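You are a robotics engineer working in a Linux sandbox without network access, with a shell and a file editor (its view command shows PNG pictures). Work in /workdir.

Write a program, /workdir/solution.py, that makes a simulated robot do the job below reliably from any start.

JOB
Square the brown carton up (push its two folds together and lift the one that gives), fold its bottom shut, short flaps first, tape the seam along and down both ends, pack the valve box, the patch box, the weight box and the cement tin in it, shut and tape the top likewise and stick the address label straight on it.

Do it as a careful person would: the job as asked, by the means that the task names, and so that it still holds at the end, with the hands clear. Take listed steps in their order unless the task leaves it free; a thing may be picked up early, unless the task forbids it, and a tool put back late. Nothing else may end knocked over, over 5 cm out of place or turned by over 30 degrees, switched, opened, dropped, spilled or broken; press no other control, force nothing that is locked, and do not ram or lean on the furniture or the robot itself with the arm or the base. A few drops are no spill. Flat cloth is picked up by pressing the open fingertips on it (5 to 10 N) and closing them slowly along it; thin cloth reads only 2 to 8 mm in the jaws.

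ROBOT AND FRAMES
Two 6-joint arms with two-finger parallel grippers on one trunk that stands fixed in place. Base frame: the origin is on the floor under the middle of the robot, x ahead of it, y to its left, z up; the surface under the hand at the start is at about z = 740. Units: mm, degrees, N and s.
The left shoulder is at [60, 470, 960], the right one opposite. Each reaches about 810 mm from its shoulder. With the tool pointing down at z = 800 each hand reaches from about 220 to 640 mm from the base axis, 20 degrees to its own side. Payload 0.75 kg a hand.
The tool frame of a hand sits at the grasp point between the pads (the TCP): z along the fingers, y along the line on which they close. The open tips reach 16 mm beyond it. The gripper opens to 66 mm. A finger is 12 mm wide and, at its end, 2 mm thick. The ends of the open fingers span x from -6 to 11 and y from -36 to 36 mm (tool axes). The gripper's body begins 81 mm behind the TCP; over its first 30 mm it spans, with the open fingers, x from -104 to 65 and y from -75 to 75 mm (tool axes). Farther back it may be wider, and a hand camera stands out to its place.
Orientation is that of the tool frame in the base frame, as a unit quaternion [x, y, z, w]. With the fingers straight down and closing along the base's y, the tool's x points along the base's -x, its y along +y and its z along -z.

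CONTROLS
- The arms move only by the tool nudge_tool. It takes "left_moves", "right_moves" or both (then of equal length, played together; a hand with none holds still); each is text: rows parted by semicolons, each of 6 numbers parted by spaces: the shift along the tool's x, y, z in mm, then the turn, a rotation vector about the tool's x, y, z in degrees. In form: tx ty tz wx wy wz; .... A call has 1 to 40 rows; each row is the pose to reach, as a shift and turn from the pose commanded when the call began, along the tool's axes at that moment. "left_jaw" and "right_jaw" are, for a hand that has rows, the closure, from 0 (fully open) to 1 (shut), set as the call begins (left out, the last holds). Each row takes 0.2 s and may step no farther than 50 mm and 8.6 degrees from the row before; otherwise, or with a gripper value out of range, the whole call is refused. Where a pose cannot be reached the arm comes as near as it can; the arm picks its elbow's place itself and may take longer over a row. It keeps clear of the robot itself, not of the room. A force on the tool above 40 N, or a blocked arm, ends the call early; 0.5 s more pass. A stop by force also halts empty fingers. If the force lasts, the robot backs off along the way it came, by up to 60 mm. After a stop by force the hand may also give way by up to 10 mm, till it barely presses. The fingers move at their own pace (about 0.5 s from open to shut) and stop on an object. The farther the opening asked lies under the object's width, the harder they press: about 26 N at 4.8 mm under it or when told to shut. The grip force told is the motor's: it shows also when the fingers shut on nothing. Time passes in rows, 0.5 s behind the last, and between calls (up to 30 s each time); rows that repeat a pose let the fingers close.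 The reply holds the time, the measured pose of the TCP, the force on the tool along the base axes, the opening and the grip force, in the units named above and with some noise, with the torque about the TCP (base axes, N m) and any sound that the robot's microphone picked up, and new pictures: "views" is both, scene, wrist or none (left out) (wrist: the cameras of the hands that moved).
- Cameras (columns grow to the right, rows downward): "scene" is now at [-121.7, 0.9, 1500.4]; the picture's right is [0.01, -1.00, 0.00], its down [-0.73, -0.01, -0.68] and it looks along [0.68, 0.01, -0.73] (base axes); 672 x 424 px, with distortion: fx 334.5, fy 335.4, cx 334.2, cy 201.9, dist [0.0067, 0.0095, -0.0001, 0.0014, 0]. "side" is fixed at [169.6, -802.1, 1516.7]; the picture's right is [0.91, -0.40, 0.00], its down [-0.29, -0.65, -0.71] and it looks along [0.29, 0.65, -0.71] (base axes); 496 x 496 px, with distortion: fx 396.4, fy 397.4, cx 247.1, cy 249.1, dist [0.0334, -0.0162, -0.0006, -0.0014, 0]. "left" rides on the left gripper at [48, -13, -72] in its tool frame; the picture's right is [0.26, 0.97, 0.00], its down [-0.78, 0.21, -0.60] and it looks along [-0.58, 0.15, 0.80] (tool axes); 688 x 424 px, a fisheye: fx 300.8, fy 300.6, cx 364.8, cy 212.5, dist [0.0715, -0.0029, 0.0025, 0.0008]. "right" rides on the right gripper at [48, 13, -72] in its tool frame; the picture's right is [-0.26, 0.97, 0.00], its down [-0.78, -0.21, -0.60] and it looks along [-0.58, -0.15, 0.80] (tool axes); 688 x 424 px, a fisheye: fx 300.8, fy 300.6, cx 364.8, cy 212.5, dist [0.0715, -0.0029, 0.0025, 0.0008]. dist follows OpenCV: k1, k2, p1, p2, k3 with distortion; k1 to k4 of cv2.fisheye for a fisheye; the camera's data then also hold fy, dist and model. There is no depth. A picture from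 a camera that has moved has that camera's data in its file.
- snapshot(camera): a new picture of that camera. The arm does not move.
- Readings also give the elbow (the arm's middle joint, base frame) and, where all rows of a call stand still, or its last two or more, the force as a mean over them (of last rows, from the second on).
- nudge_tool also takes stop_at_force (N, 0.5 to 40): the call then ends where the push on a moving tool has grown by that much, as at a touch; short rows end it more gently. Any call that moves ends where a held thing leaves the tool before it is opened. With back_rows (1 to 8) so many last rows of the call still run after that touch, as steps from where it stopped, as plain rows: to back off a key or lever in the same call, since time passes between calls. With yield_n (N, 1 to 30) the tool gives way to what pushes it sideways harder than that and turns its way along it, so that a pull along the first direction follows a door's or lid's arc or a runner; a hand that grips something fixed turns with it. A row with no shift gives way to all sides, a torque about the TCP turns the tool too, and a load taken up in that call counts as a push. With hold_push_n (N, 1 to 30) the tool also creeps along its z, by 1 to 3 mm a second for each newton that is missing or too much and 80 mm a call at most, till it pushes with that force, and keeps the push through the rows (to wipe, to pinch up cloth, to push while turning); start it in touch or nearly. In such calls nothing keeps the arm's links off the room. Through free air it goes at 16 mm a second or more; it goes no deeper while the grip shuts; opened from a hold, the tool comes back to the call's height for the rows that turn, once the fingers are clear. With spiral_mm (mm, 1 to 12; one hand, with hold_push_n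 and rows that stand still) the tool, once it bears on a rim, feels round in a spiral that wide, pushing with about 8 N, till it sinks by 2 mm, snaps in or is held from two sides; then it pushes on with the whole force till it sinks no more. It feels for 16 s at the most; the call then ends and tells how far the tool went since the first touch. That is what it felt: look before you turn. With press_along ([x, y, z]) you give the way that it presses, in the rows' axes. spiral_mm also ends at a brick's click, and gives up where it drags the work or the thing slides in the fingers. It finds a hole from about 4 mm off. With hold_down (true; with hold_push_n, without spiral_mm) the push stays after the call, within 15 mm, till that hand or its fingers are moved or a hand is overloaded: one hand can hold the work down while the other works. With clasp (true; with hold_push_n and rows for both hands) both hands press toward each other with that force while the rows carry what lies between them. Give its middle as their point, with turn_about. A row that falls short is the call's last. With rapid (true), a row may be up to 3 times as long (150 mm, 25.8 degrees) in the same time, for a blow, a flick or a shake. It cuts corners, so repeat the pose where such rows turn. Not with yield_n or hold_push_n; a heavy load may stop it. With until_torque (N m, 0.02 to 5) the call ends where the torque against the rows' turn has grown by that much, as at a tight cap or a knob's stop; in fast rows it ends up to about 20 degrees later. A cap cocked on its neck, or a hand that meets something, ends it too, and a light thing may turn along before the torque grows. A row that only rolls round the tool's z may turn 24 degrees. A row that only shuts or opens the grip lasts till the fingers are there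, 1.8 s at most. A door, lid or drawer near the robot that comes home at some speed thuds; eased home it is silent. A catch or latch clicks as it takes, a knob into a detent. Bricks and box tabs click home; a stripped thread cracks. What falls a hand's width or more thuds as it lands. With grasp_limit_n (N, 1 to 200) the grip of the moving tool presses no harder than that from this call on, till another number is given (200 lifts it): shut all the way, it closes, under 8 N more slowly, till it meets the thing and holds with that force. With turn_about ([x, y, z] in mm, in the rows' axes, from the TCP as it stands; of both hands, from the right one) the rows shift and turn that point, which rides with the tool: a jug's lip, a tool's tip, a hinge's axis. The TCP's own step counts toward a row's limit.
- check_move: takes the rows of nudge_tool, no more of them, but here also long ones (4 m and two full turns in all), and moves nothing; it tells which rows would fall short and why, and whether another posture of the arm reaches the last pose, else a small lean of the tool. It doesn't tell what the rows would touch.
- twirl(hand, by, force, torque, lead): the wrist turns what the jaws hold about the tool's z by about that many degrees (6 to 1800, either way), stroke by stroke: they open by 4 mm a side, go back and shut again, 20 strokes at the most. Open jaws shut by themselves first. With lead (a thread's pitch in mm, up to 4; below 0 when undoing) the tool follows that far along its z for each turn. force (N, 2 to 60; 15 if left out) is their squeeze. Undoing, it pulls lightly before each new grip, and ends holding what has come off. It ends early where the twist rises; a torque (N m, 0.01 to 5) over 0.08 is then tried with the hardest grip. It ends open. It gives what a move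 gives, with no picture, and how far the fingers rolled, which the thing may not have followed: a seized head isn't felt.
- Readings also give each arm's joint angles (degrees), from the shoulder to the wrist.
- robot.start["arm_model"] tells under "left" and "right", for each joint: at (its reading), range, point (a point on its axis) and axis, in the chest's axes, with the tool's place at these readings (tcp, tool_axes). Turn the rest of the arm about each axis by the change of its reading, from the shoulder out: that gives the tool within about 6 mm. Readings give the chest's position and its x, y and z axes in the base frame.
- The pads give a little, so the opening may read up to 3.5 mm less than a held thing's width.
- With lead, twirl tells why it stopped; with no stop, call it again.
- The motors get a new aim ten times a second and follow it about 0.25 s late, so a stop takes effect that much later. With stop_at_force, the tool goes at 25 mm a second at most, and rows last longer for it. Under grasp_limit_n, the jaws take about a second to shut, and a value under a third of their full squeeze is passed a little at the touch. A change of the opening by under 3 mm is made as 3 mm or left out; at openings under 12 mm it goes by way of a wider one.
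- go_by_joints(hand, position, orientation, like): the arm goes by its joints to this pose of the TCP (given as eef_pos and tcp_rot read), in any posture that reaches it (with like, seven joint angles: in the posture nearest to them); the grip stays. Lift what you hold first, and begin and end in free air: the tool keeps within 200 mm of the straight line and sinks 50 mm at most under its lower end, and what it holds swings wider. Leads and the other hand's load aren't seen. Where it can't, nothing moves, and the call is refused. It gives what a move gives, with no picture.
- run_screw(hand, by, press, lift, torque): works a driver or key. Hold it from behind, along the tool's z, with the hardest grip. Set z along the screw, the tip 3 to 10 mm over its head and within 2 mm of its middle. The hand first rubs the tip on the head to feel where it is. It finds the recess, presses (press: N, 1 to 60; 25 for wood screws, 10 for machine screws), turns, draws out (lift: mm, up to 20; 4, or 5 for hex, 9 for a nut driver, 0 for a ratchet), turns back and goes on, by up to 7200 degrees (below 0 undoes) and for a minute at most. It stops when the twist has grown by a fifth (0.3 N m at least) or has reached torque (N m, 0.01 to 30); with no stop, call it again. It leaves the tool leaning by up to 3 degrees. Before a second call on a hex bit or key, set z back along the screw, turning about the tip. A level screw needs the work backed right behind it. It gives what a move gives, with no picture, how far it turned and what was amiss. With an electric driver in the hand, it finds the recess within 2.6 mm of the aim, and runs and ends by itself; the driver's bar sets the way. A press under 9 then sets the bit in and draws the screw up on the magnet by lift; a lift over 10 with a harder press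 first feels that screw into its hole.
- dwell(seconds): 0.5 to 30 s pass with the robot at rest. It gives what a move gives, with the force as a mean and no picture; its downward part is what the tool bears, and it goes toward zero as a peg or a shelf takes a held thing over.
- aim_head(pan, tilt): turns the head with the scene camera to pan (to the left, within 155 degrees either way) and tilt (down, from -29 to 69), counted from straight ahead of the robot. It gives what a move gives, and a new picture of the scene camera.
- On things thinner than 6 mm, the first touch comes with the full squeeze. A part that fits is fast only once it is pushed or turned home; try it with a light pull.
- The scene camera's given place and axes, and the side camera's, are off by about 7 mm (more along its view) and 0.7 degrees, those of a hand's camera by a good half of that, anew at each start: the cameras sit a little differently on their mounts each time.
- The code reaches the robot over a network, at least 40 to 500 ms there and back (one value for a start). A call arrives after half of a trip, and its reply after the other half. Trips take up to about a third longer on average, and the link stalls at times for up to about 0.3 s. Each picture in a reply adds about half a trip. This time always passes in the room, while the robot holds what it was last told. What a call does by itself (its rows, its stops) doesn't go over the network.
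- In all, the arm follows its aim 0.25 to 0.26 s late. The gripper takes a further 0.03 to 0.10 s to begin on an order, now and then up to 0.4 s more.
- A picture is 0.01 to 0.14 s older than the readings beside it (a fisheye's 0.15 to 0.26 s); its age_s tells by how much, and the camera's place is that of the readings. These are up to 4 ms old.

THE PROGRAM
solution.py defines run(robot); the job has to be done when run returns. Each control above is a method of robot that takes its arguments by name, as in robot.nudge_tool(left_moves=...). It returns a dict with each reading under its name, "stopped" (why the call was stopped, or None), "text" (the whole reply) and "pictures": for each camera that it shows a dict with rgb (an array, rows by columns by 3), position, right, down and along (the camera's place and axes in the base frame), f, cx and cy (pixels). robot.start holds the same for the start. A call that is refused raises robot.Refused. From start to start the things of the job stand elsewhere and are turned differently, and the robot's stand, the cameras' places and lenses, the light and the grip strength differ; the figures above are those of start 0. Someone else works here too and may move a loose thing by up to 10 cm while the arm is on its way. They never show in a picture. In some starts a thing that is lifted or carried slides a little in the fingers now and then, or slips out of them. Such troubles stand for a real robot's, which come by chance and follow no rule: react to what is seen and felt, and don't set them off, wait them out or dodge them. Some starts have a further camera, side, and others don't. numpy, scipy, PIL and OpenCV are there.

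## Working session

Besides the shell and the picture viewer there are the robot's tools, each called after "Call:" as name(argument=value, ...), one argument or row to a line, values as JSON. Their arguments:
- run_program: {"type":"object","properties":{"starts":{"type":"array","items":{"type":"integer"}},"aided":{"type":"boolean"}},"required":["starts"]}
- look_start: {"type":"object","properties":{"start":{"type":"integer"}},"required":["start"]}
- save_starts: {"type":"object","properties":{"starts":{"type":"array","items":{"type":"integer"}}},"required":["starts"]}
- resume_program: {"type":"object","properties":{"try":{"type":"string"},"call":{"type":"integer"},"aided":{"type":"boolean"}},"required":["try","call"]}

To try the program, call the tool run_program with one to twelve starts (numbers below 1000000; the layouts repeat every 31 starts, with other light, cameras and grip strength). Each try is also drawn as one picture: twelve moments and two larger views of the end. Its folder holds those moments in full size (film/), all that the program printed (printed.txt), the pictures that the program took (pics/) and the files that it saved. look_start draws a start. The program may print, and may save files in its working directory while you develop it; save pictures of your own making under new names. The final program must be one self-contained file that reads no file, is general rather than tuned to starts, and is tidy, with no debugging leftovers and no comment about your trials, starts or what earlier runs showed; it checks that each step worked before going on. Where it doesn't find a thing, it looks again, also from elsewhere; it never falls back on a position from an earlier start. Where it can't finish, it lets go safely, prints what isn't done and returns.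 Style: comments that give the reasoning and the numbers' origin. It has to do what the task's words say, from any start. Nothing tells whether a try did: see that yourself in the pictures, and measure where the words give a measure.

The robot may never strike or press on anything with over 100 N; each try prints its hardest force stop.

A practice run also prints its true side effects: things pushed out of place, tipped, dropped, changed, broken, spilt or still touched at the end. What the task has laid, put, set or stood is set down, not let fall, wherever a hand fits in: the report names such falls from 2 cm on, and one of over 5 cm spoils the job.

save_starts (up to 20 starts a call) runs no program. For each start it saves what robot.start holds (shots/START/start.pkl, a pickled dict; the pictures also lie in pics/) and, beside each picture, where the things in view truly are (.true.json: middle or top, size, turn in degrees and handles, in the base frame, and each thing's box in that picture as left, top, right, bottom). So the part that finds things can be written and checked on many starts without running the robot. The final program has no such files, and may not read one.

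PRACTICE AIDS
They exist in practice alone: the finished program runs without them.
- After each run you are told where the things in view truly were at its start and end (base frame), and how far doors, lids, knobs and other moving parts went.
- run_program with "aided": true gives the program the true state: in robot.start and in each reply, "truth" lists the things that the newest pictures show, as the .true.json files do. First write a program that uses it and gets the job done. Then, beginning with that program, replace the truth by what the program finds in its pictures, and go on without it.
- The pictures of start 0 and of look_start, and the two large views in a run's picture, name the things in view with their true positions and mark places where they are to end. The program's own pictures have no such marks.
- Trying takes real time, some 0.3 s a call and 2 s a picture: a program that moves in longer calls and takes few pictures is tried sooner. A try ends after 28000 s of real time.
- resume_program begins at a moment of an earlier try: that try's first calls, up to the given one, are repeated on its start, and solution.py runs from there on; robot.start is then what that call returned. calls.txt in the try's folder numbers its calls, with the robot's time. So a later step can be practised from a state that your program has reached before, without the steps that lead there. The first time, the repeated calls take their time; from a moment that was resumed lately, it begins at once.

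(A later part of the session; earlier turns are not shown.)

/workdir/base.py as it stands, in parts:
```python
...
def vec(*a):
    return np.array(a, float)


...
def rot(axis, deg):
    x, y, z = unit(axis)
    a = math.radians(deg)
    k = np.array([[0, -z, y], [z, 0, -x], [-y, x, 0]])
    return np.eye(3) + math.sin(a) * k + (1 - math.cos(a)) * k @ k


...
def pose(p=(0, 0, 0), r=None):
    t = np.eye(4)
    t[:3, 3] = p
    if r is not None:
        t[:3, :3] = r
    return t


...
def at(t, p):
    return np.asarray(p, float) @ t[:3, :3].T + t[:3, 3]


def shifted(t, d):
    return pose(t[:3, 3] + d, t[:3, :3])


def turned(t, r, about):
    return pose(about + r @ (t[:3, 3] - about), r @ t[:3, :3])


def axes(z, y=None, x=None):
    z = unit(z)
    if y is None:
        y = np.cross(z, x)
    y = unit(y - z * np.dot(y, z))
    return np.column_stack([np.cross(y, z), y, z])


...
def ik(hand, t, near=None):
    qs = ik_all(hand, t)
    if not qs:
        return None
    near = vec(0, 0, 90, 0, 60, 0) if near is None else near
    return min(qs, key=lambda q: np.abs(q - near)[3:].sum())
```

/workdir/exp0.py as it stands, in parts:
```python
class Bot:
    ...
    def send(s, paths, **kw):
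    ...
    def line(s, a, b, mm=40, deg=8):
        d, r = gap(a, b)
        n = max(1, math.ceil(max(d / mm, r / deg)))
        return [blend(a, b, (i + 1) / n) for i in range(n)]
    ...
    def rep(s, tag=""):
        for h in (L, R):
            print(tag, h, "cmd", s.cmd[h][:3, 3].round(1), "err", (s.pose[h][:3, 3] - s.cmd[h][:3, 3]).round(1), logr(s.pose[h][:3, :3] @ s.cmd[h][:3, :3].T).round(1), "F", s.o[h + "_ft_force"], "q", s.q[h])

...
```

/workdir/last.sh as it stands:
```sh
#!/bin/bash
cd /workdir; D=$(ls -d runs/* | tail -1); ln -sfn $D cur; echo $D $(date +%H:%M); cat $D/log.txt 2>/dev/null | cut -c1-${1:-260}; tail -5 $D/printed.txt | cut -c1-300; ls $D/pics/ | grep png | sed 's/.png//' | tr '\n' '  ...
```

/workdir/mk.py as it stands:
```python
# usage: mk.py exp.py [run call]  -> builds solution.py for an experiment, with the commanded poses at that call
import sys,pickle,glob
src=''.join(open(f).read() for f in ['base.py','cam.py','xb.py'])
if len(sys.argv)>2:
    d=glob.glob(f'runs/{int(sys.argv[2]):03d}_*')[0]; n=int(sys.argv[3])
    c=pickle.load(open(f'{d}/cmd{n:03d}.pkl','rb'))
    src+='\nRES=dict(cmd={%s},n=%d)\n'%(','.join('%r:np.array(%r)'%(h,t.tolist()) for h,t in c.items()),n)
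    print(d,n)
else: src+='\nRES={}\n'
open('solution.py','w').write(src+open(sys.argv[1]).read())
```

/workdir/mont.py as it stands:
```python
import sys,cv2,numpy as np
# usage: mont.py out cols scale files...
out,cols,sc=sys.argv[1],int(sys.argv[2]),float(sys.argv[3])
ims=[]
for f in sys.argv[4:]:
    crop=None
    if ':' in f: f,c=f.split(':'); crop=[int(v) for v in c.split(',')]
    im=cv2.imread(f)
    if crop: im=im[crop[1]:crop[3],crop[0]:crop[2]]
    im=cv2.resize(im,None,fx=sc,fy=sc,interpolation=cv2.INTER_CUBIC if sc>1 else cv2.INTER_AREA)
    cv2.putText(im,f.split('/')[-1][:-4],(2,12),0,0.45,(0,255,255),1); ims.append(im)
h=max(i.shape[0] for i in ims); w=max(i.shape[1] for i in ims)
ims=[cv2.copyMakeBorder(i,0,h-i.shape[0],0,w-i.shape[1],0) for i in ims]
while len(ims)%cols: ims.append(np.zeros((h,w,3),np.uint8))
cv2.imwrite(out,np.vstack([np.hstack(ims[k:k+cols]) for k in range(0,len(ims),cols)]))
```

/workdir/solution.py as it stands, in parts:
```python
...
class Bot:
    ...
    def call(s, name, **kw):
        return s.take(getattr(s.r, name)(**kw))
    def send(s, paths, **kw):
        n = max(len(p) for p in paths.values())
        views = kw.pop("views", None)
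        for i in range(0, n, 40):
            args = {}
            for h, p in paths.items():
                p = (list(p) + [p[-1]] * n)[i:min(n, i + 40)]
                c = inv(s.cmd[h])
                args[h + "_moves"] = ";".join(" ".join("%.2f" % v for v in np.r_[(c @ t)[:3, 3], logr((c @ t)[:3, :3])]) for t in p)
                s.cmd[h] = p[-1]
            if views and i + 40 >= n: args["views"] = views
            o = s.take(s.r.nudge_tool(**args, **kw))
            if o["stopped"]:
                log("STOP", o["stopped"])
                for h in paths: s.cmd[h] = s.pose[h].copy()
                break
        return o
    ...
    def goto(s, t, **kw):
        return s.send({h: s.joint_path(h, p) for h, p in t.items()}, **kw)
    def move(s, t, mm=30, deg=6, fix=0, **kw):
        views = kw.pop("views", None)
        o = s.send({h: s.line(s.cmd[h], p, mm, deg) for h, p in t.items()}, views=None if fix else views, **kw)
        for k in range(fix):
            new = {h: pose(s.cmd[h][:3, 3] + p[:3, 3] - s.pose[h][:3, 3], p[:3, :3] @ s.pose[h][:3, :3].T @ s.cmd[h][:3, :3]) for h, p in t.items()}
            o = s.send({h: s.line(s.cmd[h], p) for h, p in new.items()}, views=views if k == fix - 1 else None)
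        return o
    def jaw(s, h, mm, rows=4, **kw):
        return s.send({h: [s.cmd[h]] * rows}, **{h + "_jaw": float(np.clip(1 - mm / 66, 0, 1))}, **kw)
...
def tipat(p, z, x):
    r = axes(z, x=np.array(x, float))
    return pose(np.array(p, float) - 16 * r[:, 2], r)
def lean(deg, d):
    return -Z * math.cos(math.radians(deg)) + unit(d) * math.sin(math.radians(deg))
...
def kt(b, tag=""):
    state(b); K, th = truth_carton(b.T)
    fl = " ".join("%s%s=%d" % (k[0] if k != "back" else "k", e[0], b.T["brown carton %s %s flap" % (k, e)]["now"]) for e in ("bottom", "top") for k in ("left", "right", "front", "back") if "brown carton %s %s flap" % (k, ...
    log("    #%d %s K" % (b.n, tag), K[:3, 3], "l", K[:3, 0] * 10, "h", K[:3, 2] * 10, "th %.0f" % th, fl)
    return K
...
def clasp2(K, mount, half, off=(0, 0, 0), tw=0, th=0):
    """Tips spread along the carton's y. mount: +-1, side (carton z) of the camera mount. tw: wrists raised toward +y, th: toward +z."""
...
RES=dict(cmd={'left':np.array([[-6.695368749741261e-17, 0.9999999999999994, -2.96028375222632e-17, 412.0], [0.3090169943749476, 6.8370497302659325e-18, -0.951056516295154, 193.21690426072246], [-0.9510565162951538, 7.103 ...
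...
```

```bash
cd /workdir && python3 - <<'E'
s=open('xb.py').read()
s=s.replace("""        views = kw.pop("views", None)
        for i in range(0, n, 40):""","""        views = kw.pop("views", None)
        for h, p in paths.items():
            q = ik(h, s.cmd[h], s.q[h])
            for k, t in enumerate(p):
                q2 = ik(h, t, q)
                assert q2 is not None and np.abs(q2 - q).max() < 70, "path %s row %d: %s -> %s at %s" % (h, k, q, q2, t[:3, 3])
                q = q2
        for i in range(0, n, 40):""")
s=s.replace("""for h in paths: s.cmd[h] = s.pose[h].copy()
                break""","""for h in (L, R): s.cmd[h] = s.pose[h].copy()
                assert "stop_at_force" in kw
                break
            assert "out of reach" not in o["text"]""")
open('xb.py','w').write(s)
E
cat > exp6.py <<'E'
def run(robot):
    b = Bot(robot, **RES)
    b.move({R: shifted(b.cmd[R], -40 * Y)}, mm=8)
    K = kt(b)
    o = (0, 30, 0)
    b.move(clasp2(K, 1, 165, o, 12), mm=15, fix=1); b.rep("pre"); K = kt(b)
    b.move(clasp2(K, 1, 135, o, 12), mm=4); b.rep("touch"); kt(b)
    b.move(clasp2(K, 1, 116, o, 12), mm=3); b.rep("clasp"); kt(b)
    K1 = shifted(K, vec(-20, 0, 110))
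    b.move(clasp2(K1, 1, 116, o, 12), mm=10); b.rep("lift"); kt(b)
    K1 = pose((400, -60, 935), np.column_stack([Y, Z, X]))
    b.move(clasp2(K1, 1, 110, o), mm=10, deg=3); b.rep("level"); kt(b)
    for a in (45, 90):
        K2 = turned(K1, rot(Y, a), K1[:3, 3])
        b.move(clasp2(K2, 1, 110, o), mm=10, deg=4); b.rep("roll"); kt(b)
    b.call("snapshot", camera="side")
    for z in (900, 878):
        K3 = pose((400, -60, z), K2[:3, :3])
        b.move(clasp2(K3, 1, 112, o, 0, -25), mm=8, deg=3); b.rep("down"); kt(b)
    b.move(clasp2(K3, 1, 160, o, 0, -25), mm=5); b.rep("open"); kt(b)
    b.call("snapshot", camera="side")
E
python3 mk.py exp6.py 19 78
```

```text
runs/019_start8 78
```

Call:
resume_program(
  try="019_start8",
  call=78,
  aided=true,
)

```text
start 8: the program ran to its end; ended at 129 s after 25 calls; force stops 0; side effects: depot carton back is still touched; picture: runs/022_start8/film.png
truly, at the start (base frame, mm): brown carton middle [393.0, -13.0, 742.0], turned -90.0 degrees; valve box middle [305.0, 192.0, 761.0], turned -29.0 degrees; brown carton inside top [349.0, -13.0, 828.0], turned -90.0 degrees; patch box middle [346.0, 364.0, 756.0], turned -57.0 degrees; weight box middle [446.0, 322.0, 757.0], turned -13.0 degrees; cement tin middle [467.0, 173.0, 766.0], turned -117.0 degrees; address label middle [568.0, 277.0, 815.0], turned -107.0 degrees; brown carton left wall middle [394.0, 22.0, 749.0], turned to 2.0 degrees (shut 90.0, open 0.0); brown carton left bottom flap middle [304.0, 23.0, 749.0], turned to 0.0 degrees (shut 90.0, open 0.0); brown carton front bottom flap middle [300.0, -12.0, 742.0], turned to 0.0 degrees (shut 90.0, open 0.0); brown carton left top flap middle [484.0, 21.0, 749.0],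 turned to 0.0 degrees (shut 90.0, open 0.0); brown carton front top flap middle [487.0, -14.0, 742.0], turned to 0.0 degrees (shut 90.0, open 0.0); brown carton back wall middle [392.0, -183.0, 752.0], turned to 178.0 degrees (shut 90.0, open 0.0); brown carton back bottom flap middle [298.0, -182.0, 752.0], turned to 0.0 degrees (shut 90.0, open 0.0); spare tape roll middle [470.0, 450.0, 764.0], turned -90.0 degrees; brown carton back top flap middle [486.0, -184.0, 752.0], turned to 0.0 degrees (shut 90.0, open 0.0)
truly, at the end (base frame, mm): brown carton middle [433.0, -26.0, 742.0], turned -85.0 degrees; valve box middle [299.0, 193.0, 761.0], turned -28.0 degrees; patch box middle [346.0, 364.0, 756.0], turned -57.0 degrees; weight box middle [446.0, 322.0, 757.0], turned -13.0 degrees; cement tin middle [482.0, 173.0, 766.0], turned -120.0 degrees; address label middle [568.0, 277.0, 815.0], turned -107.0 degrees; brown carton left wall middle [426.0, 49.0, 816.0], turned to 57.2 degrees (shut 90.0, open 0.0); brown carton right wall middle [448.0, -193.0, 814.0], turned to 57.2 degrees (shut 90.0, open 0.0); brown carton left top flap middle [515.0, 57.0, 816.0], turned to 0.0 degrees (shut 90.0, open 0.0); brown carton back wall middle [441.0, -118.0, 888.0], turned to 122.8 degrees (shut 90.0, open 0.0); brown carton right bottom flap middle [358.0, -201.0, 814.0], turned to -0.0 degrees (shut 90.0, open 0.0); brown carton left bottom flap middle [336.0, 41.0, 816.0], turned to 0.0 degrees (shut 90.0, open 0.0); brown carton right top flap middle [538.0, -185.0, 814.0], turned to -0.0 degrees (shut 90.0, open 0.0); brown carton back bottom flap middle [348.0, -126.0, 888.0], turned to 1.0 degrees (shut 90.0, open 0.0); brown carton back top flap middle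 [534.0, -109.0, 888.0], turned to 0.0 degrees (shut 90.0, open 0.0); brown carton front top flap middle [526.0, -17.0, 743.0], turned to 1.1 degrees (shut 90.0, open 0.0)
truly, parts that move: brown carton left wall turns from 90 (shut) to 0 (open) degrees: 2 at the start, 2 to 94.6 on the way, 57.2 at the end; brown carton left bottom flap turns from 90 (shut) to 0 (open) degrees: 0 at the start, 0 to 0 on the way, 0 at the end; brown carton front bottom flap turns from 90 (shut) to 0 (open) degrees: 0 at the start, 0 to 0.3 on the way, 0.3 at the end; brown carton left top flap turns from 90 (shut) to 0 (open) degrees: 0 at the start, 0 to 0 on the way, 0 at the end; brown carton front top flap turns from 90 (shut) to 0 (open) degrees: 0 at the start, 0 to 1.3 on the way, 1.1 at the end; brown carton back wall turns from 90 (shut) to 0 (open) degrees: 178 at the start, 85.4 to 178 on the way, 122.8 at the end; brown carton back bottom flap turns from 90 (shut) to 0 (open) degrees: 0 at the start, 0 to 1 on the way, 1 at the end; brown carton back top flap turns from 90 (shut) to 0 (open) degrees: 0 at the start, 0 to 0 on the way, 0 at the end
```

```bash
cd /workdir && ./last.sh 160
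```

```text
runs/022_start8 18:36
    #80  K [432.3 -62.1 827.5] l [-0.9 10.   0. ] h [10.   0.9 -0. ] th 81 lb=0 rb=0 kb=0 lt=0 rt=0 kt=0
#82 pre l at [415.9 117.9 862. ] err [1.1 1.9 2.4] [ 0.4 -0.7 -0.3] F [-8.7, 5.8, 5.8] w 66.0 0.1
#82 pre r at [ 448.5 -241.4  862.5] err [-2.5  4.   5.5] [1.2 0.  0.6] F [-10.6, -1.7, 4.7] w 66.0 0.0
    #83  K [434.8 -72.6 825.5] l [-1.   9.9 -0. ] h [ 9.9  1.  -0. ] th 74 lb=0 rb=0 kb=0 lt=0 rt=0 kt=0
#84 touch l at [419.2  79.6 859.7] err [-0.2  2.3  0.9] [ 0.1 -0.2 -0.2] F [-10.4, 6.9, 5.8] w 66.0 0.0
#84 touch r at [ 448.3 -220.4  864.7] err [-1.9  2.   5.8] [ 1.1  0.1 -0. ] F [-8.5, -2.4, 6.5] w 66.0 0.0
    #85  K [434.3 -69.3 826.5] l [-1.   9.9 -0. ] h [ 9.9  1.  -0. ] th 76 lb=0 rb=0 kb=0 lt=0 rt=0 ft=0 kt=0
#86 clasp l at [426.4  67.5 860.5] err [5.  9.1 1.7] [ 0.1 -0.1  0.5] F [-14.8, 21.2, 9.6] w 66.0 0.2
#86 clasp r at [ 454.4 -210.7  867. ] err [ 6.1 -7.2  8.1] [ 1.4  0.2 -1.7] F [-8.0, -13.6, 6.9] w 66.0 0.1
    #87  K [438.4 -65.9 828. ] l [-1.1  9.9 -0. ] h [ 9.9  1.1 -0.2] th 78 lb=0 rb=0 kb=0 lt=0 rt=0 ft=1 kt=0
#88 lift l at [404.9  58.8 956.4] err [  3.5   0.4 -12.4] [ 0.8  0.8 -0.1] F [11.7, -7.1, -7.1] w 66.0 0.1
#88 lift r at [ 430.6 -203.1  961. ] err [ 2.3  0.4 -7.9] [ 0.6  0.9 -0.4] F [11.7, 2.2, -5.7] w 66.0 0.1
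    #89  K [433.2 -74.6 825.5] l [-1.1  9.9 -0. ] h [ 9.9  1.1 -0. ] th 74 lb=0 rb=0 fb=0 kb=0 lt=0 rt=0 kt=0
#90 level l at [397.9  66.9 964.7] err [-2.1  0.9 -0.3] [ 0.9 -0.1 -0.2] F [-11.2, 5.8, 4.3] w 66.0 0.1
#90 level r at [ 401.8 -186.2  964.4] err [ 1.8 -0.2 -0.6] [ 0.5  0.8 -0.2] F [6.9, 1.6, -2.4] w 66.0 0.1
    #91  K [433.3 -75.1 825.5] l [-1.1  9.9 -0. ] h [9.9 1.1 0. ] th 74 lb=0 rb=0 fb=0 kb=0 lt=0 rt=0 kt=0
#92 roll l at [419.5  65.8 956.7] err [-1.7 -0.2  0.5] [ 0.6 -0.4 -0.3] F [-12.3, 4.8, 4.7] w 66.0 0.1
#92 roll r at [ 418.3 -184.2  961.4] err [-2.9  1.8  5.2] [ 0.8 -0.2 -0.1] F [-10.0, -0.6, 3.8] w 66.0 0.1
    #93  K [433.3 -75.1 825.5] l [-1.1  9.9 -0. ] h [9.9 1.1 0. ] th 74 lb=0 rb=0 kb=0 lt=0 rt=0 ft=1 kt=0
#94 roll l at [428.9  66.5 935.8] err [-1.1  0.5  0.8] [ 0.6 -0.5 -0.1] F [-12.2, 4.7, 5.4] w 66.0 0.0
#94 roll r at [ 428.1 -184.2  939.9] err [-1.9  1.8  4.9] [ 0.7 -0.1  0.1] F [-10.4, -1.7, 4.3] w 66.0 0.0
    #95  K [433.3 -75.1 825.5] l [-1.1  9.9 -0. ] h [9.9 1.1 0. ] th 74 lb=0 rb=0 kb=0 lt=0 rt=0 ft=1 kt=0
#97 down l at [427.4  69.7 887.7] err [ -2.6   3.2 -19.1] [1.2 1.6 0. ] F [-2.1, 1.8, -7.7] w 66.0 0.1
#97 down r at [ 429.2 -187.8  905.1] err [-0.8 -1.3 -1.7] [ 1.4  0.9 -0.1] F [-2.7, -3.0, -2.2] w 66.0 0.1
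    #98  K [433.5 -75.1 825.5] l [-1.1  9.9 -0. ] h [ 9.9  1.1 -0. ] th 74 lb=0 rb=0 kb=0 lt=0 rt=0 ft=1 kt=0
#99 down l at [430.5  67.3 887. ] err [0.5 0.8 2.2] [ 0.2 -0.4 -0.1] F [-5.1, 4.5, 3.9] w 66.0 0.0
#99 down r at [ 432.3 -185.   898.5] err [ 2.3  1.5 13.7] [ 1.9  0.2 -0.8] F [-3.7, -3.6, 8.1] w 66.0 0.1
    #100  K [435.6 -64.8 821. ] l [-1. 10.  0.] h [10.  1. -0.] th 65 lb=0 rb=0 kb=1 lt=0 rt=0 ft=1 kt=0
#101 open l at [430.3 113.3 871.2] err [  0.3  -1.2 -13.6] [0.9 1.  0.2] F [12.2, -8.5, -7.7] w 66.0 0.0
#101 open r at [ 430.4 -230.6  885.7] err [0.4 3.9 0.9] [ 1.   0.4 -0.3] F [6.5, 2.0, -2.2] w 66.0 0.1
    #102  K [436.8 -71.8 815.3] l [-0.9 10.  -0. ] h [10.   0.9  0. ] th 57 lb=0 rb=0 kb=1 lt=0 rt=0 ft=1 kt=0
100_scene 102_scene 105_scene 107_scene 109_scene 111_scene 113_scene 115_scene 117_scene 118_side 120_scene 122_scene 124_scene 125_side 
```

```bash
cd /workdir && cat > exp6.py <<'E'
def run(robot):
    b = Bot(robot, **RES)
    b.call("snapshot", camera="side")
    for k in range(7):
        b.move({h: shifted(b.cmd[h], 7 * Z) for h in (L, R)}, mm=4); b.rep("lift"); kt(b)
    b.call("snapshot", camera="side")
E
python3 mk.py exp6.py 22 86; python3 mont.py v/a.png 2 2.5 cur/pics/107_scene.png:180,40,500,280  cur/pics/109_scene.png:180,40,500,280
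```

```text
runs/022_start8 86
```

Call:
resume_program(
  try="022_start8",
  call=86,
  aided=true,
)

```text
start 8: the program ran to its end; ended at 119 s after 16 calls; force stops 0; side effects: depot carton right is still touched; picture: runs/023_start8/film.png
truly, at the start (base frame, mm): brown carton middle [393.0, -13.0, 742.0], turned -90.0 degrees; valve box middle [305.0, 192.0, 761.0], turned -29.0 degrees; brown carton inside top [349.0, -13.0, 828.0], turned -90.0 degrees; patch box middle [346.0, 364.0, 756.0], turned -57.0 degrees; weight box middle [446.0, 322.0, 757.0], turned -13.0 degrees; cement tin middle [467.0, 173.0, 766.0], turned -117.0 degrees; address label middle [568.0, 277.0, 815.0], turned -107.0 degrees; brown carton left wall middle [394.0, 22.0, 749.0], turned to 2.0 degrees (shut 90.0, open 0.0); brown carton left bottom flap middle [304.0, 23.0, 749.0], turned to 0.0 degrees (shut 90.0, open 0.0); brown carton front bottom flap middle [300.0, -12.0, 742.0], turned to 0.0 degrees (shut 90.0, open 0.0); brown carton left top flap middle [484.0, 21.0, 749.0], turned to 0.0 degrees (shut 90.0, open 0.0); brown carton front top flap middle [487.0, -14.0, 742.0], turned to 0.0 degrees (shut 90.0, open 0.0); brown carton back wall middle [392.0, -183.0, 752.0], turned to 178.0 degrees (shut 90.0, open 0.0); brown carton back bottom flap middle [298.0, -182.0, 752.0], turned to 0.0 degrees (shut 90.0, open 0.0); spare tape roll middle [470.0, 450.0, 764.0], turned -90.0 degrees; brown carton back top flap middle [486.0, -184.0, 752.0], turned to 0.0 degrees (shut 90.0, open 0.0)
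truly, at the end (base frame, mm): brown carton middle [438.0, -49.0, 742.0], turned -84.0 degrees; valve box middle [299.0, 193.0, 761.0], turned -28.0 degrees; patch box middle [346.0, 364.0, 756.0], turned -57.0 degrees; weight box middle [446.0, 322.0, 757.0], turned -13.0 degrees; cement tin middle [482.0, 173.0, 766.0], turned -120.0 degrees; address label middle [568.0, 277.0, 815.0], turned -107.0 degrees; brown carton left wall middle [427.0, 55.0, 827.0], turned to 78.1 degrees (shut 90.0, open 0.0); brown carton right wall middle [454.0, -188.0, 827.0], turned to 78.1 degrees (shut 90.0, open 0.0); brown carton left bottom flap middle [337.0, 45.0, 827.0], turned to 0.0 degrees (shut 90.0, open 0.0); brown carton left top flap middle [516.0, 65.0, 827.0], turned to 0.0 degrees (shut 90.0, open 0.0); brown carton right top flap middle [543.0, -178.0, 826.0], turned to -0.0 degrees (shut 90.0, open 0.0); brown carton back wall middle [442.0, -84.0, 912.0], turned to 101.9 degrees (shut 90.0, open 0.0); brown carton right bottom flap middle [364.0, -197.0, 826.0], turned to -0.0 degrees (shut 90.0, open 0.0); brown carton back top flap middle [535.0, -73.0, 912.0], turned to 0.0 degrees (shut 90.0, open 0.0); brown carton back bottom flap middle [349.0, -94.0, 912.0], turned to 0.0 degrees (shut 90.0, open 0.0); brown carton front bottom flap middle [345.0, -59.0, 742.0], turned to 0.1 degrees (shut 90.0, open 0.0)
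truly, parts that move: brown carton left wall turns from 90 (shut) to 0 (open) degrees: 2 at the start, 2 to 94.6 on the way, 78.1 at the end; brown carton left bottom flap turns from 90 (shut) to 0 (open) degrees: 0 at the start, 0 to 0 on the way, 0 at the end; brown carton front bottom flap turns from 90 (shut) to 0 (open) degrees: 0 at the start, 0 to 0.1 on the way, 0.1 at the end; brown carton left top flap turns from 90 (shut) to 0 (open) degrees: 0 at the start, 0 to 0 on the way, 0 at the end; brown carton front top flap turns from 90 (shut) to 0 (open) degrees: 0 at the start, 0 to 1.4 on the way, 1.4 at the end; brown carton back wall turns from 90 (shut) to 0 (open) degrees: 178 at the start, 85.4 to 178 on the way, 101.9 at the end; brown carton back bottom flap turns from 90 (shut) to 0 (open) degrees: 0 at the start, 0 to 0 on the way, 0 at the end; brown carton back top flap turns from 90 (shut) to 0 (open) degrees: 0 at the start, 0 to 0 on the way, 0 at the end
```

```bash
cd /workdir && ./last.sh 160
```

```text
runs/023_start8 18:38
#88 lift l at [426.9  67.1 860.6] err [ 5.5  8.7 -5.2] [0.1 0.1 0.6] F [-8.7, 15.4, 2.0] w 66.0 0.0
#88 lift r at [ 455.1 -211.   866.9] err [ 6.8 -7.5  1. ] [ 1.4  0.5 -1.8] F [1.2, -10.8, -0.2] w 66.0 0.1
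    #89  K [438.7 -66.  828. ] l [-1.1  9.9 -0. ] h [ 9.9  1.1 -0.3] th 78 lb=0 rb=0 kb=0 lt=0 rt=0 ft=1 kt=0
#90 lift l at [426.8  67.2 860.9] err [  5.4   8.8 -11.9] [0.7 0.5 0.5] F [-1.4, 10.7, -4.8] w 66.0 0.0
#90 lift r at [ 454.7 -211.3  866.8] err [ 6.4 -7.8 -6.1] [ 1.2  1.4 -1.8] F [9.2, -8.6, -6.6] w 66.0 0.1
    #91  K [438.7 -66.  828. ] l [-1.1  9.9 -0. ] h [ 9.9  1.1 -0.3] th 78 lb=0 rb=0 kb=0 lt=0 rt=0 ft=1 kt=0
#92 lift l at [421.2  61.8 862.1] err [ -0.2   3.4 -17.7] [ 1.   1.5 -0. ] F [2.2, -0.4, -8.3] w 66.0 0.0
#92 lift r at [ 448.6 -203.2  871.8] err [ 0.3  0.3 -8.1] [ 0.8  1.2 -0.3] F [11.4, 1.8, -8.4] w 66.0 0.0
    #93  K [441.6 -72.3 826.5] l [-1.1  9.9  0. ] h [ 9.9  1.1 -0. ] th 77 lb=0 rb=0 fb=0 kb=0 lt=0 rt=0 kt=0
#94 lift l at [421.4  60.1 870.3] err [  0.    1.7 -16.5] [ 1.2  1.2 -0. ] F [7.0, -3.8, -9.1] w 66.0 0.1
#94 lift r at [ 447.9 -203.   877.7] err [-0.4  0.5 -9.2] [ 0.8  1.4 -0.1] F [9.1, 0.8, -8.7] w 66.0 0.1
    #95  K [441.1 -70.9 826.5] l [-1.1  9.9 -0. ] h [9.9 1.1 0. ] th 77 lb=0 rb=0 fb=0 kb=0 lt=0 rt=0 kt=0
#96 lift l at [422.5  59.5 878.9] err [  1.1   1.1 -14.9] [ 1.1  0.8 -0.1] F [9.3, -6.4, -9.5] w 66.0 0.1
#96 lift r at [ 448.8 -202.5  885.1] err [ 0.5  1.  -8.8] [ 0.7  1.3 -0.2] F [9.3, 1.0, -8.4] w 66.0 0.0
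    #97  K [441.  -69.1 826.7] l [-1.1  9.9  0. ] h [ 9.9  1.1 -0. ] th 78 lb=0 rb=0 fb=0 kb=0 lt=0 rt=0 kt=0
#98 lift l at [422.4  59.3 886.4] err [  1.    0.9 -14.4] [ 1.1  0.8 -0.1] F [11.6, -6.1, -9.4] w 66.0 0.0
#98 lift r at [ 448.2 -202.7  891.4] err [-0.1  0.8 -9.5] [ 0.6  1.3 -0.2] F [11.4, 1.7, -8.3] w 66.0 0.1
    #99  K [440.3 -67.9 826.7] l [-1.1  9.9 -0. ] h [ 9.9  1.1 -0. ] th 78 lb=0 rb=0 fb=0 kb=0 lt=0 rt=0 kt=0
#100 lift l at [422.7  59.3 893.6] err [  1.3   0.9 -14.2] [ 1.1  0.8 -0.1] F [10.0, -6.8, -9.4] w 66.0 0.1
#100 lift r at [ 448.9 -202.7  899.1] err [ 0.6  0.8 -8.8] [ 0.6  1.2 -0.3] F [11.1, 1.5, -9.3] w 66.0 0.0
    #101  K [440.2 -66.5 826.8] l [-1.1  9.9 -0. ] h [ 9.9  1.1 -0. ] th 78 lb=0 rb=0 fb=0 kb=0 lt=0 rt=0 kt=0
112_side 114_scene 116_scene 118_scene 120_scene 122_scene 124_scene 126_scene 127_side 
```

View /workdir/v/a.png

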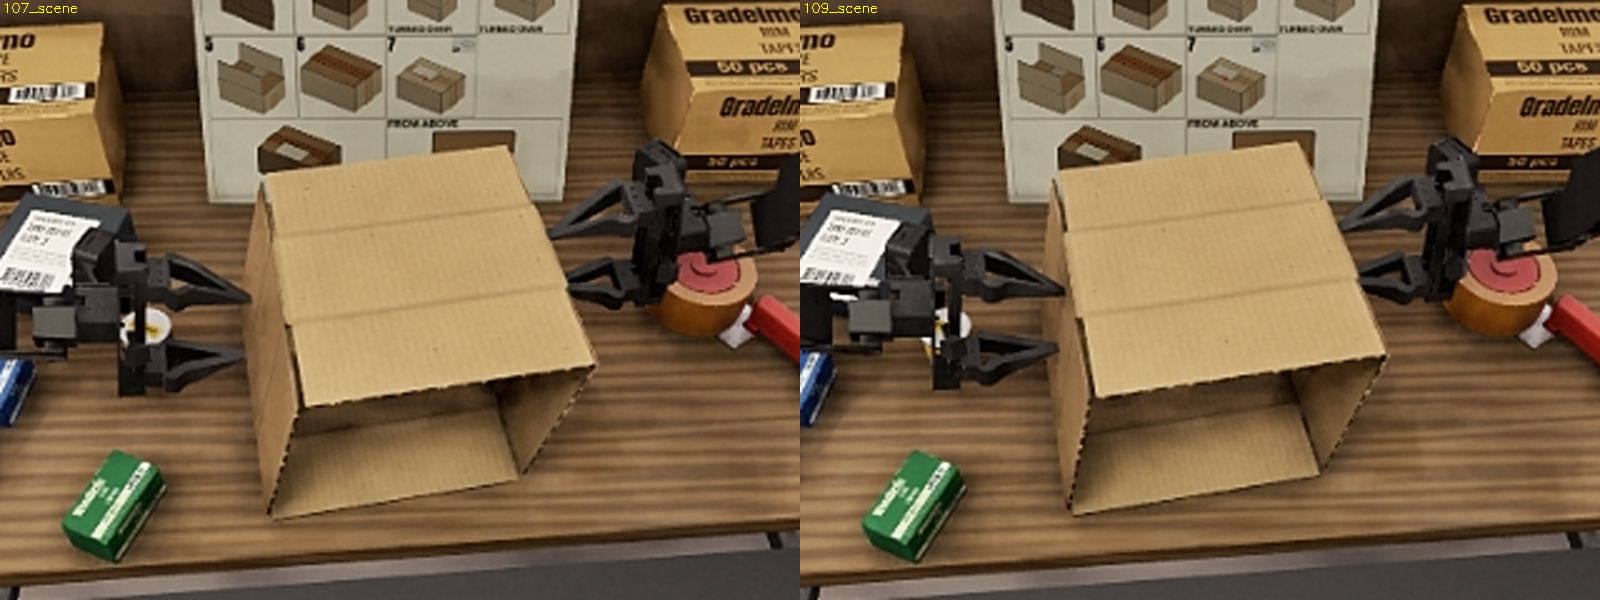

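```bash
cd /workdir && cat > exp6.py <<'E'
def run(robot):
    b = Bot(robot, **RES)
    b.move({R: shifted(b.cmd[R], -40 * Y)}, mm=8)
    K = kt(b)
    o = (0, 15, 0)
    b.move(clasp2(K, 1, 165, o, 15), mm=15, left_jaw=0.2, right_jaw=0.2); b.rep("pre"); K = kt(b)
    b.move(clasp2(K, 1, 135, o, 15), mm=4); b.rep("touch"); kt(b)
    b.move(clasp2(K, 1, 114, o, 15), mm=3); b.rep("clasp"); kt(b)
    K1 = shifted(K, vec(-10, 0, 45))
    b.move(clasp2(K1, 1, 111, o, 10), mm=6); b.rep("lift"); kt(b)
    K1 = pose((400, -60, 935), np.column_stack([Y, Z, X]))
    b.move(clasp2(K1, 1, 108, o), mm=10, deg=3); b.rep("level"); kt(b)
    for a in (45, 90):
        K2 = turned(K1, rot(Y, a), K1[:3, 3])
        b.move(clasp2(K2, 1, 108, o), mm=10, deg=4); b.rep("roll"); kt(b)
    b.call("snapshot", camera="side")
    for z in (900, 878):
        K3 = pose((400, -60, z), K2[:3, :3])
        b.move(clasp2(K3, 1, 110, o, 0, -25), mm=8, deg=3); b.rep("down"); kt(b)
    b.move(clasp2(K3, 1, 160, o, 0, -25), mm=5); b.rep("open"); kt(b)
    b.call("snapshot", camera="side")
E
python3 mk.py exp6.py 19 78
```

```text
runs/019_start8 78
```

Call:
resume_program(
  try="019_start8",
  call=78,
  aided=true,
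)

```text
start 8: the program ran to its end; ended at 128 s after 24 calls; force stops 0; side effects: none; picture: runs/024_start8/film.png
truly, at the start (base frame, mm): brown carton middle [393.0, -13.0, 742.0], turned -90.0 degrees; valve box middle [305.0, 192.0, 761.0], turned -29.0 degrees; brown carton inside top [349.0, -13.0, 828.0], turned -90.0 degrees; patch box middle [346.0, 364.0, 756.0], turned -57.0 degrees; weight box middle [446.0, 322.0, 757.0], turned -13.0 degrees; cement tin middle [467.0, 173.0, 766.0], turned -117.0 degrees; address label middle [568.0, 277.0, 815.0], turned -107.0 degrees; brown carton left wall middle [394.0, 22.0, 749.0], turned to 2.0 degrees (shut 90.0, open 0.0); brown carton left bottom flap middle [304.0, 23.0, 749.0], turned to 0.0 degrees (shut 90.0, open 0.0); brown carton front bottom flap middle [300.0, -12.0, 742.0], turned to 0.0 degrees (shut 90.0, open 0.0); brown carton left top flap middle [484.0, 21.0, 749.0], turned to 0.0 degrees (shut 90.0, open 0.0); brown carton front top flap middle [487.0, -14.0, 742.0], turned to 0.0 degrees (shut 90.0, open 0.0); brown carton back wall middle [392.0, -183.0, 752.0], turned to 178.0 degrees (shut 90.0, open 0.0); brown carton back bottom flap middle [298.0, -182.0, 752.0], turned to 0.0 degrees (shut 90.0, open 0.0); spare tape roll middle [470.0, 450.0, 764.0], turned -90.0 degrees; brown carton back top flap middle [486.0, -184.0, 752.0], turned to 0.0 degrees (shut 90.0, open 0.0)
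truly, at the end (base frame, mm): brown carton middle [381.0, -41.0, 876.0], turned -107.0 degrees; valve box middle [299.0, 193.0, 761.0], turned -28.0 degrees; brown carton inside top [463.0, -67.0, 921.0], turned -107.0 degrees; patch box middle [346.0, 364.0, 756.0], turned -57.0 degrees; weight box middle [446.0, 322.0, 757.0], turned -13.0 degrees; cement tin middle [482.0, 173.0, 766.0], turned -120.0 degrees; address label middle [568.0, 277.0, 815.0], turned -107.0 degrees; brown carton right wall middle [428.0, -179.0, 876.0], turned to 92.5 degrees (shut 90.0, open 0.0); brown carton right bottom flap middle [428.0, -179.0, 966.0], turned to -0.0 degrees (shut 90.0, open 0.0); brown carton left wall middle [501.0, 53.0, 876.0], turned to 92.5 degrees (shut 90.0, open 0.0); brown carton right top flap middle [428.0, -179.0, 787.0], turned to 0.1 degrees (shut 90.0, open 0.0); brown carton left top flap middle [501.0, 53.0, 787.0], turned to -0.1 degrees (shut 90.0, open 0.0); brown carton left bottom flap middle [501.0, 53.0, 966.0], turned to 0.1 degrees (shut 90.0, open 0.0); brown carton front top flap middle [381.0, -41.0, 783.0], turned to -0.0 degrees (shut 90.0, open 0.0); brown carton front bottom flap middle [381.0, -41.0, 970.0], turned to 0.0 degrees (shut 90.0, open 0.0); brown carton back wall middle [548.0, -85.0, 876.0], turned to 87.5 degrees (shut 90.0, open 0.0)
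truly, parts that move: brown carton left wall turns from 90 (shut) to 0 (open) degrees: 2 at the start, 2 to 116.2 on the way, 92.5 at the end; brown carton left bottom flap turns from 90 (shut) to 0 (open) degrees: 0 at the start, 0 to 0.1 on the way, 0.1 at the end; brown carton front bottom flap turns from 90 (shut) to 0 (open) degrees: 0 at the start, 0 to 0 on the way, 0 at the end; brown carton left top flap turns from 90 (shut) to 0 (open) degrees: 0 at the start, -0.1 to 0 on the way, -0.1 at the end; brown carton front top flap turns from 90 (shut) to 0 (open) degrees: 0 at the start, 0 to 0 on the way, -0 at the end; brown carton back wall turns from 90 (shut) to 0 (open) degrees: 178 at the start, 63.8 to 178 on the way, 87.5 at the end; brown carton back bottom flap turns from 90 (shut) to 0 (open) degrees: 0 at the start, 0 to 0 on the way, 0 at the end; brown carton back top flap turns from 90 (shut) to 0 (open) degrees: 0 at the start, 0 to 0 on the way, 0 at the end
```

```bash
cd /workdir && ./last.sh 160
```

```text
runs/024_start8 18:40
    #80  K [432.3 -62.1 827.5] l [-0.9 10.   0. ] h [10.   0.9 -0. ] th 81 lb=0 rb=0 kb=0 lt=0 rt=0 kt=0
#81 pre l at [416.1 119.6 848.6] err [0.5 2.  1.8] [ 0.3 -0.6 -0.2] F [-9.9, 6.3, 6.1] w 53.1 0.1
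#81 pre r at [ 447.2 -238.4  850.5] err [-1.9  3.4  4.1] [ 0.8 -0.2  0.2] F [-9.9, 0.5, 5.0] w 53.1 0.0
    #82  K [433.3 -72.4 825.5] l [-0.9 10.  -0. ] h [10.   0.9 -0. ] th 74 lb=0 rb=0 kb=0 lt=0 rt=0 kt=0
#83 touch l at [419.6  79.8 846.1] err [0.2 2.4 1.5] [ 0.3 -0.5 -0.2] F [-9.4, 7.2, 6.0] w 53.1 0.1
#83 touch r at [ 445.5 -220.3  850.5] err [-1.9  1.9  5.8] [ 1.2 -0.2  0.3] F [-7.9, -4.0, 4.5] w 53.1 0.0
    #84  K [433.2 -69.7 826.1] l [-0.9 10.   0. ] h [10.   0.9 -0. ] th 76 lb=0 rb=0 kb=0 lt=0 rt=0 ft=0 kt=0
#85 clasp l at [429.1  68.9 846.8] err [ 7.8 12.4  2.2] [ 0.3 -0.5  0.8] F [-16.4, 25.6, 10.3] w 52.8 0.0
#85 clasp r at [ 454.6 -214.2  851. ] err [  9.2 -12.9   6.3] [ 1.3  0.2 -2.3] F [-6.1, -18.0, 6.0] w 52.5 0.0
    #86  K [443.  -69.7 827.5] l [-1.   9.9  0. ] h [9.9 1.  0. ] th 80 lb=0 rb=0 kb=0 lt=0 rt=0 ft=0 kt=0
#87 lift l at [421.8  66.3 866.3] err [ 10.2  12.5 -22. ] [2.3 1.1 1.4] F [10.2, 7.4, -10.3] w 52.1 0.2
#87 lift r at [ 443.9 -208.   879.3] err [ 8.7 -9.4 -9. ] [ 0.3  1.2 -1.9] F [12.6, -11.1, -9.4] w 52.8 0.1
    #88  K [435.5 -82.7 852.4] l [-0.9 10.  -0.3] h [10.   0.9  0. ] th 94 lb=0 rb=0 kb=0 lt=0 rt=0 ft=0 kt=0
#89 level l at [410.4  72.6 930.9] err [ 10.4   8.6 -19.1] [1.8 1.1 1.3] F [5.7, 8.6, -9.5] w 52.8 0.1
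#89 level r at [ 413.  -196.4  941.4] err [ 13.  -12.4  -8.6] [ 0.2  1.5 -2.6] F [11.7, -14.7, -8.0] w 52.8 0.1
    #90  K [414.6 -66.4 919. ] l [-0.3 10.  -0.2] h [10.   0.3  0. ] th 87 lb=0 rb=0 kb=0 lt=0 rt=0 kt=0
#91 roll l at [417.7  75.5 936.6] err [ 7.1 11.5 -9. ] [1.5 0.1 1.1] F [-11.8, 22.1, 0.2] w 52.8 0.1
#91 roll r at [ 418.  -195.7  949.7] err [  7.4 -11.7   4.1] [ 0.8  0.2 -2. ] F [-7.9, -17.5, 3.1] w 52.1 0.1
    #92  K [406.2 -64.7 938.6] l [ 0.2  9.9 -1. ] h [ 7.2 -0.8 -6.9] th 87 lb=0 rb=0 kb=0 lt=0 rt=0 kt=0
#93 roll l at [424.8  75.5 931.7] err [ 9.8 11.5 -3.3] [ 1.  -0.3  1.4] F [-13.1, 19.4, 4.8] w 52.8 0.1
#93 roll r at [ 422.3 -195.4  938.4] err [  7.3 -11.4   3.4] [ 0.7 -0.1 -2. ] F [-8.9, -16.8, 4.5] w 52.5 0.1
    #94  K [409.7 -64.5 949.7] l [ 0.1  9.9 -1.4] h [ 0.3 -1.4 -9.9] th 93 lb=0 rb=0 kb=0 lt=0 rt=0 kt=0
#96 down l at [414.5  69.6 888.3] err [ -0.5   5.1 -18.5] [1.1 1.6 0.1] F [0.7, 1.8, -7.6] w 53.1 0.1
#96 down r at [ 413.6 -185.4  898.9] err [-1.4 -0.9 -7.9] [ 0.9  1.7 -0.4] F [0.5, -3.0, -8.4] w 53.1 0.0
    #97  K [453.3 -61.3 876.3] l [ 4.7  8.8 -0. ] h [ -0.   0. -10.] th 115 lb=0 rb=0 fb=0 lt=0 rt=0 ft=0
#98 down l at [417.9  67.8 887. ] err [2.9 3.3 2.2] [ 0.3 -0.5  0.3] F [-3.9, 4.2, 4.4] w 53.1 0.1
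#98 down r at [ 415.8 -184.5  891.8] err [0.8 0.  7. ] [ 1.1 -0.4 -0.1] F [-4.2, -4.0, 4.6] w 53.1 0.1
    #99  K [451.8 -61.5 876.3] l [ 4.9  8.7 -0. ] h [ -0.   0. -10.] th 116 lb=0 rb=0 fb=0 lt=0 rt=0 ft=0
#100 open l at [415.8 114.1 871.7] err [  0.8  -0.4 -13.1] [0.9 0.9 0.2] F [11.2, -6.6, -8.3] w 53.1 0.0
#100 open r at [ 416.5 -231.   884.5] err [ 1.5  3.5 -0.3] [ 0.9  0.2 -0.2] F [7.3, 2.2, -2.1] w 53.1 0.1
    #101  K [464.6 -63.1 876.3] l [ 3.   9.5 -0. ] h [ -0.   0. -10.] th 92 lb=0 rb=0 fb=0 lt=0 rt=0 ft=0
100_scene 102_scene 104_scene 106_scene 108_scene 110_scene 112_scene 114_scene 116_scene 117_side 119_scene 121_scene 123_scene 124_side 
```

```bash
cd /workdir && cat >> xb.py <<'E'
def flap_tip(K, side, end, ang, r, gap=3.5, along=0):
    """Point on the outer face of a flap. side: outward normal of its wall (carton frame), end: +-1 (carton z)."""
    side = np.array(side, float); short = abs(side[0]) > 0.5
    hinge = side * (121.75 if short else 86.75) + end * Z * (47 if short else 51) + along * np.cross(Z, side)
    a = math.radians(ang)
    d = end * Z * math.cos(a) - side * math.sin(a); n = side * math.cos(a) + end * Z * math.sin(a)
    return at(K, hinge + r * d + gap * n)
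E
cat > exp6.py <<'E'
def run(robot):
    b = Bot(robot, **RES)
    K = kt(b)
    b.move({L: shifted(b.cmd[L], vec(0, 60, 30)), R: shifted(b.cmd[R], vec(0, -40, 150))})
    l = K[:3, 0]
    def at_(a, r=60, gap=3.5): return tipat(flap_tip(K, -X, -1, a, r, gap), lean(45, l), l)
    b.goto({R: at_(0, 60, 30)}); b.rep("pre", [R])
    prev = 0
    for top in (45, 90, 120, 150):
        b.send({R: b.line(b.cmd[R], at_(prev)) + [at_(a) for a in np.arange(prev + 5, top + 1, 5)]}); b.rep("to %d" % top, [R]); kt(b)
        b.send({R: [at_(a) for a in np.arange(top - 7, -1, -7)] + [at_(0, 60, 15)]}); K = kt(b, "released")
    b.call("dwell", seconds=15); kt(b)
    b.call("snapshot", camera="side")
E
python3 mk.py exp6.py 24 101
```

```text
runs/024_start8 101
```

Call:
resume_program(
  try="024_start8",
  call=101,
  aided=true,
)

```text
start 8: the program ran to its end; ended at 184 s after 22 calls; force stops 0; side effects: depot carton right bottom is still touched; depot carton front bottom is still touched; picture: runs/025_start8/film.png
truly, at the start (base frame, mm): brown carton middle [393.0, -13.0, 742.0], turned -90.0 degrees; valve box middle [305.0, 192.0, 761.0], turned -29.0 degrees; brown carton inside top [349.0, -13.0, 828.0], turned -90.0 degrees; patch box middle [346.0, 364.0, 756.0], turned -57.0 degrees; weight box middle [446.0, 322.0, 757.0], turned -13.0 degrees; cement tin middle [467.0, 173.0, 766.0], turned -117.0 degrees; address label middle [568.0, 277.0, 815.0], turned -107.0 degrees; brown carton left wall middle [394.0, 22.0, 749.0], turned to 2.0 degrees (shut 90.0, open 0.0); brown carton left bottom flap middle [304.0, 23.0, 749.0], turned to 0.0 degrees (shut 90.0, open 0.0); brown carton front bottom flap middle [300.0,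 -12.0, 742.0], turned to 0.0 degrees (shut 90.0, open 0.0); brown carton left top flap middle [484.0, 21.0, 749.0], turned to 0.0 degrees (shut 90.0, open 0.0); brown carton front top flap middle [487.0, -14.0, 742.0], turned to 0.0 degrees (shut 90.0, open 0.0); brown carton back wall middle [392.0, -183.0, 752.0], turned to 178.0 degrees (shut 90.0, open 0.0); brown carton back bottom flap middle [298.0, -182.0, 752.0], turned to 0.0 degrees (shut 90.0, open 0.0); spare tape roll middle [470.0, 450.0, 764.0], turned -90.0 degrees; brown carton back top flap middle [486.0, -184.0, 752.0], turned to 0.0 degrees (shut 90.0, open 0.0)
truly, at the end (base frame, mm): brown carton middle [489.0, -19.0, 890.0], turned -46.0 degrees; valve box middle [299.0, 193.0, 761.0], turned -28.0 degrees; brown carton inside top [554.0, 44.0, 927.0], turned -46.0 degrees; patch box middle [346.0, 364.0, 756.0], turned -57.0 degrees; weight box middle [446.0, 322.0, 757.0], turned -13.0 degrees; cement tin middle [481.0, 193.0, 766.0], turned -124.0 degrees; address label middle [568.0, 277.0, 815.0], turned -107.0 degrees; brown carton right bottom flap middle [657.0, -63.0, 973.0], turned to -1.4 degrees (shut 90.0, open 0.0); brown carton left wall middle [482.0, 108.0, 883.0], turned to 72.3 degrees (shut 90.0, open 0.0); brown carton left bottom flap middle [487.0, 113.0, 972.0], turned to 0.1 degrees (shut 90.0, open 0.0); brown carton right wall middle [651.0, -67.0, 883.0], turned to 72.3 degrees (shut 90.0, open 0.0); brown carton left top flap middle [477.0, 102.0, 793.0], turned to 0.3 degrees (shut 90.0, open 0.0); brown carton front bottom flap middle [495.0, -14.0, 983.0], turned to -0.4 degrees (shut 90.0, open 0.0); brown carton back bottom flap middle [649.0, 65.0, 970.0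], turned to 0.0 degrees (shut 90.0, open 0.0); brown carton right top flap middle [646.0, -73.0, 793.0], turned to -0.5 degrees (shut 90.0, open 0.0); brown carton back wall middle [643.0, 60.0, 876.0], turned to 107.7 degrees (shut 90.0, open 0.0)
truly, parts that move: brown carton left wall turns from 90 (shut) to 0 (open) degrees: 2 at the start, 2 to 116.2 on the way, 72.3 at the end; brown carton left bottom flap turns from 90 (shut) to 0 (open) degrees: 0 at the start, 0 to 0.1 on the way, 0.1 at the end; brown carton front bottom flap turns from 90 (shut) to 0 (open) degrees: 0 at the start, -0.4 to 0.1 on the way, -0.4 at the end; brown carton left top flap turns from 90 (shut) to 0 (open) degrees: 0 at the start, -0.1 to 0.3 on the way, 0.3 at the end; brown carton front top flap turns from 90 (shut) to 0 (open) degrees: 0 at the start, 0 to 0.1 on the way, 0.1 at the end; brown carton back wall turns from 90 (shut) to 0 (open) degrees: 178 at the start, 63.8 to 178 on the way, 107.7 at the end; brown carton back bottom flap turns from 90 (shut) to 0 (open) degrees: 0 at the start, 0 to 0 on the way, 0 at the end; brown carton back top flap turns from 90 (shut) to 0 (open) degrees: 0 at the start, 0 to 0 on the way, 0 at the end
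```

```bash
cd /workdir && ./last.sh 160
```

```text
runs/025_start8 18:43
    #102  K [464.6 -63.1 876.3] l [ 3.   9.5 -0. ] h [ -0.   0. -10.] th 92 lb=0 rb=0 fb=0 lt=0 rt=0 ft=0
#104 pre r at [ 416.3 -218.8  992.4] err [ 0.5 -0.1 -2.2] [1.  1.  0.3] F [12.5, 3.9, -1.1] w 53.1 0.0
#105 to 45 r at [ 434.5 -154.3  983.1] err [-2.2 -2.4  3.6] [0.6 0.1 0.4] F [-10.1, -8.0, 0.4] w 53.1 0.2
    #106  K [486.5 -25.3 876.2] l [ 1.9  9.8 -0. ] h [  0.  -0. -10.] th 82 lb=0 rb=1 fb=0 kb=0 lt=0 rt=0
    #108 released K [486.6 -25.3 876.3] l [ 1.9  9.8 -0. ] h [ -0.  -0. -10.] th 82 lb=0 rb=1 fb=0 kb=0 lt=0 rt=0 ft=0
#109 to 90 r at [473.2 -97.8 948.5] err [ 1.7 -1.  10.4] [ 1.  -0.4 -0. ] F [2.1, -2.4, 7.0] w 52.8 0.1
    #110  K [525.5  23.6 876.3] l [-1.3  9.9  0. ] h [ -0.   0. -10.] th 73 lb=0 rb=1 fb=0 kb=0 lt=0 rt=0 ft=0
    #112 released K [522.4  22.2 876.3] l [-1.1  9.9 -0. ] h [ -0.  -0. -10.] th 73 lb=0 rb=1 fb=0 kb=0 lt=0 rt=0 ft=0
#113 to 120 r at [534.  -58.1 928. ] err [ 7.1 -1.9 20.4] [ 2.  -0.5 -1. ] F [5.4, -0.5, 9.4] w 52.5 0.1
    #114  K [539.8  48.  876.2] l [-5.1  8.6 -0. ] h [  0.   0. -10.] th 51 lb=0 rb=0 fb=0 kb=0 lt=0 rt=0
    #116 released K [539.6  19.3 876.2] l [-5.   8.6  0. ] h [  0.   0. -10.] th 72 lb=0 rb=0 fb=0 kb=0 lt=0 rt=0
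#117 to 150 r at [577.5 -53.2 922.4] err [-3.4 14.9 38.1] [ 3.7 -0.7  0. ] F [1.2, 3.8, 17.3] w 54.1 2.8
    #118  K [564.9  64.5 882.4] l [-6.4  7.7  0.5] h [ -0.1   0.6 -10. ] th 57 lb=0 rb=-1 fb=0 kb=0 lt=0 rt=0
    #120 released K [566.1  20.6 883.4] l [-7.1  7.  -0.2] h [ -0.4  -0.6 -10. ] th 72 lb=0 rb=-1 fb=0 kb=0 lt=0 rt=0
    #122  K [566.3  20.3 882.8] l [-7.   7.2 -0. ] h [ -0.6  -0.6 -10. ] th 72 lb=0 rb=-1 fb=0 kb=0 lt=0 rt=0
128_scene 129_scene 133_scene 135_scene 137_scene 139_scene 141_scene 143_scene 145_scene 147_scene 150_scene 151_side 
```

```bash
cd /workdir && cat > exp6.py <<'E'
def run(robot):
    b = Bot(robot, **RES)
    K = kt(b)
    b.move({L: shifted(b.cmd[L], vec(0, 60, 150)), R: shifted(b.cmd[R], vec(0, -40, 150))})
    l = K[:3, 0]
    def at_(a, r=60, gap=3.5): return tipat(flap_tip(K, -X, -1, a, r, gap), lean(45, l), l)
    g = pose(at(K, (70, -86.75, -112)), axes(lean(35, -l), x=l))
    b.goto({R: at_(0, 60, 30), L: shifted(g, -70 * g[:3, 2])}, left_jaw=0.3); b.rep("pre")
    b.move({L: g}, mm=15, fix=1); b.jaw(L, 0); b.rep("pinch", [L]); K = kt(b)
    prev = 0
    for top in (45, 90, 120, 150):
        b.send({R: b.line(b.cmd[R], at_(prev)) + [at_(a) for a in np.arange(prev + 5, top + 1, 5)]}); b.rep("to %d" % top, [R]); kt(b)
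        b.send({R: [at_(a) for a in np.arange(top - 7, -1, -7)] + [at_(0, 60, 15)]}); K = kt(b, "released")
    b.call("dwell", seconds=15); kt(b)
    b.call("snapshot", camera="side")
E
python3 mk.py exp6.py 24 101
```

```text
runs/024_start8 101
```

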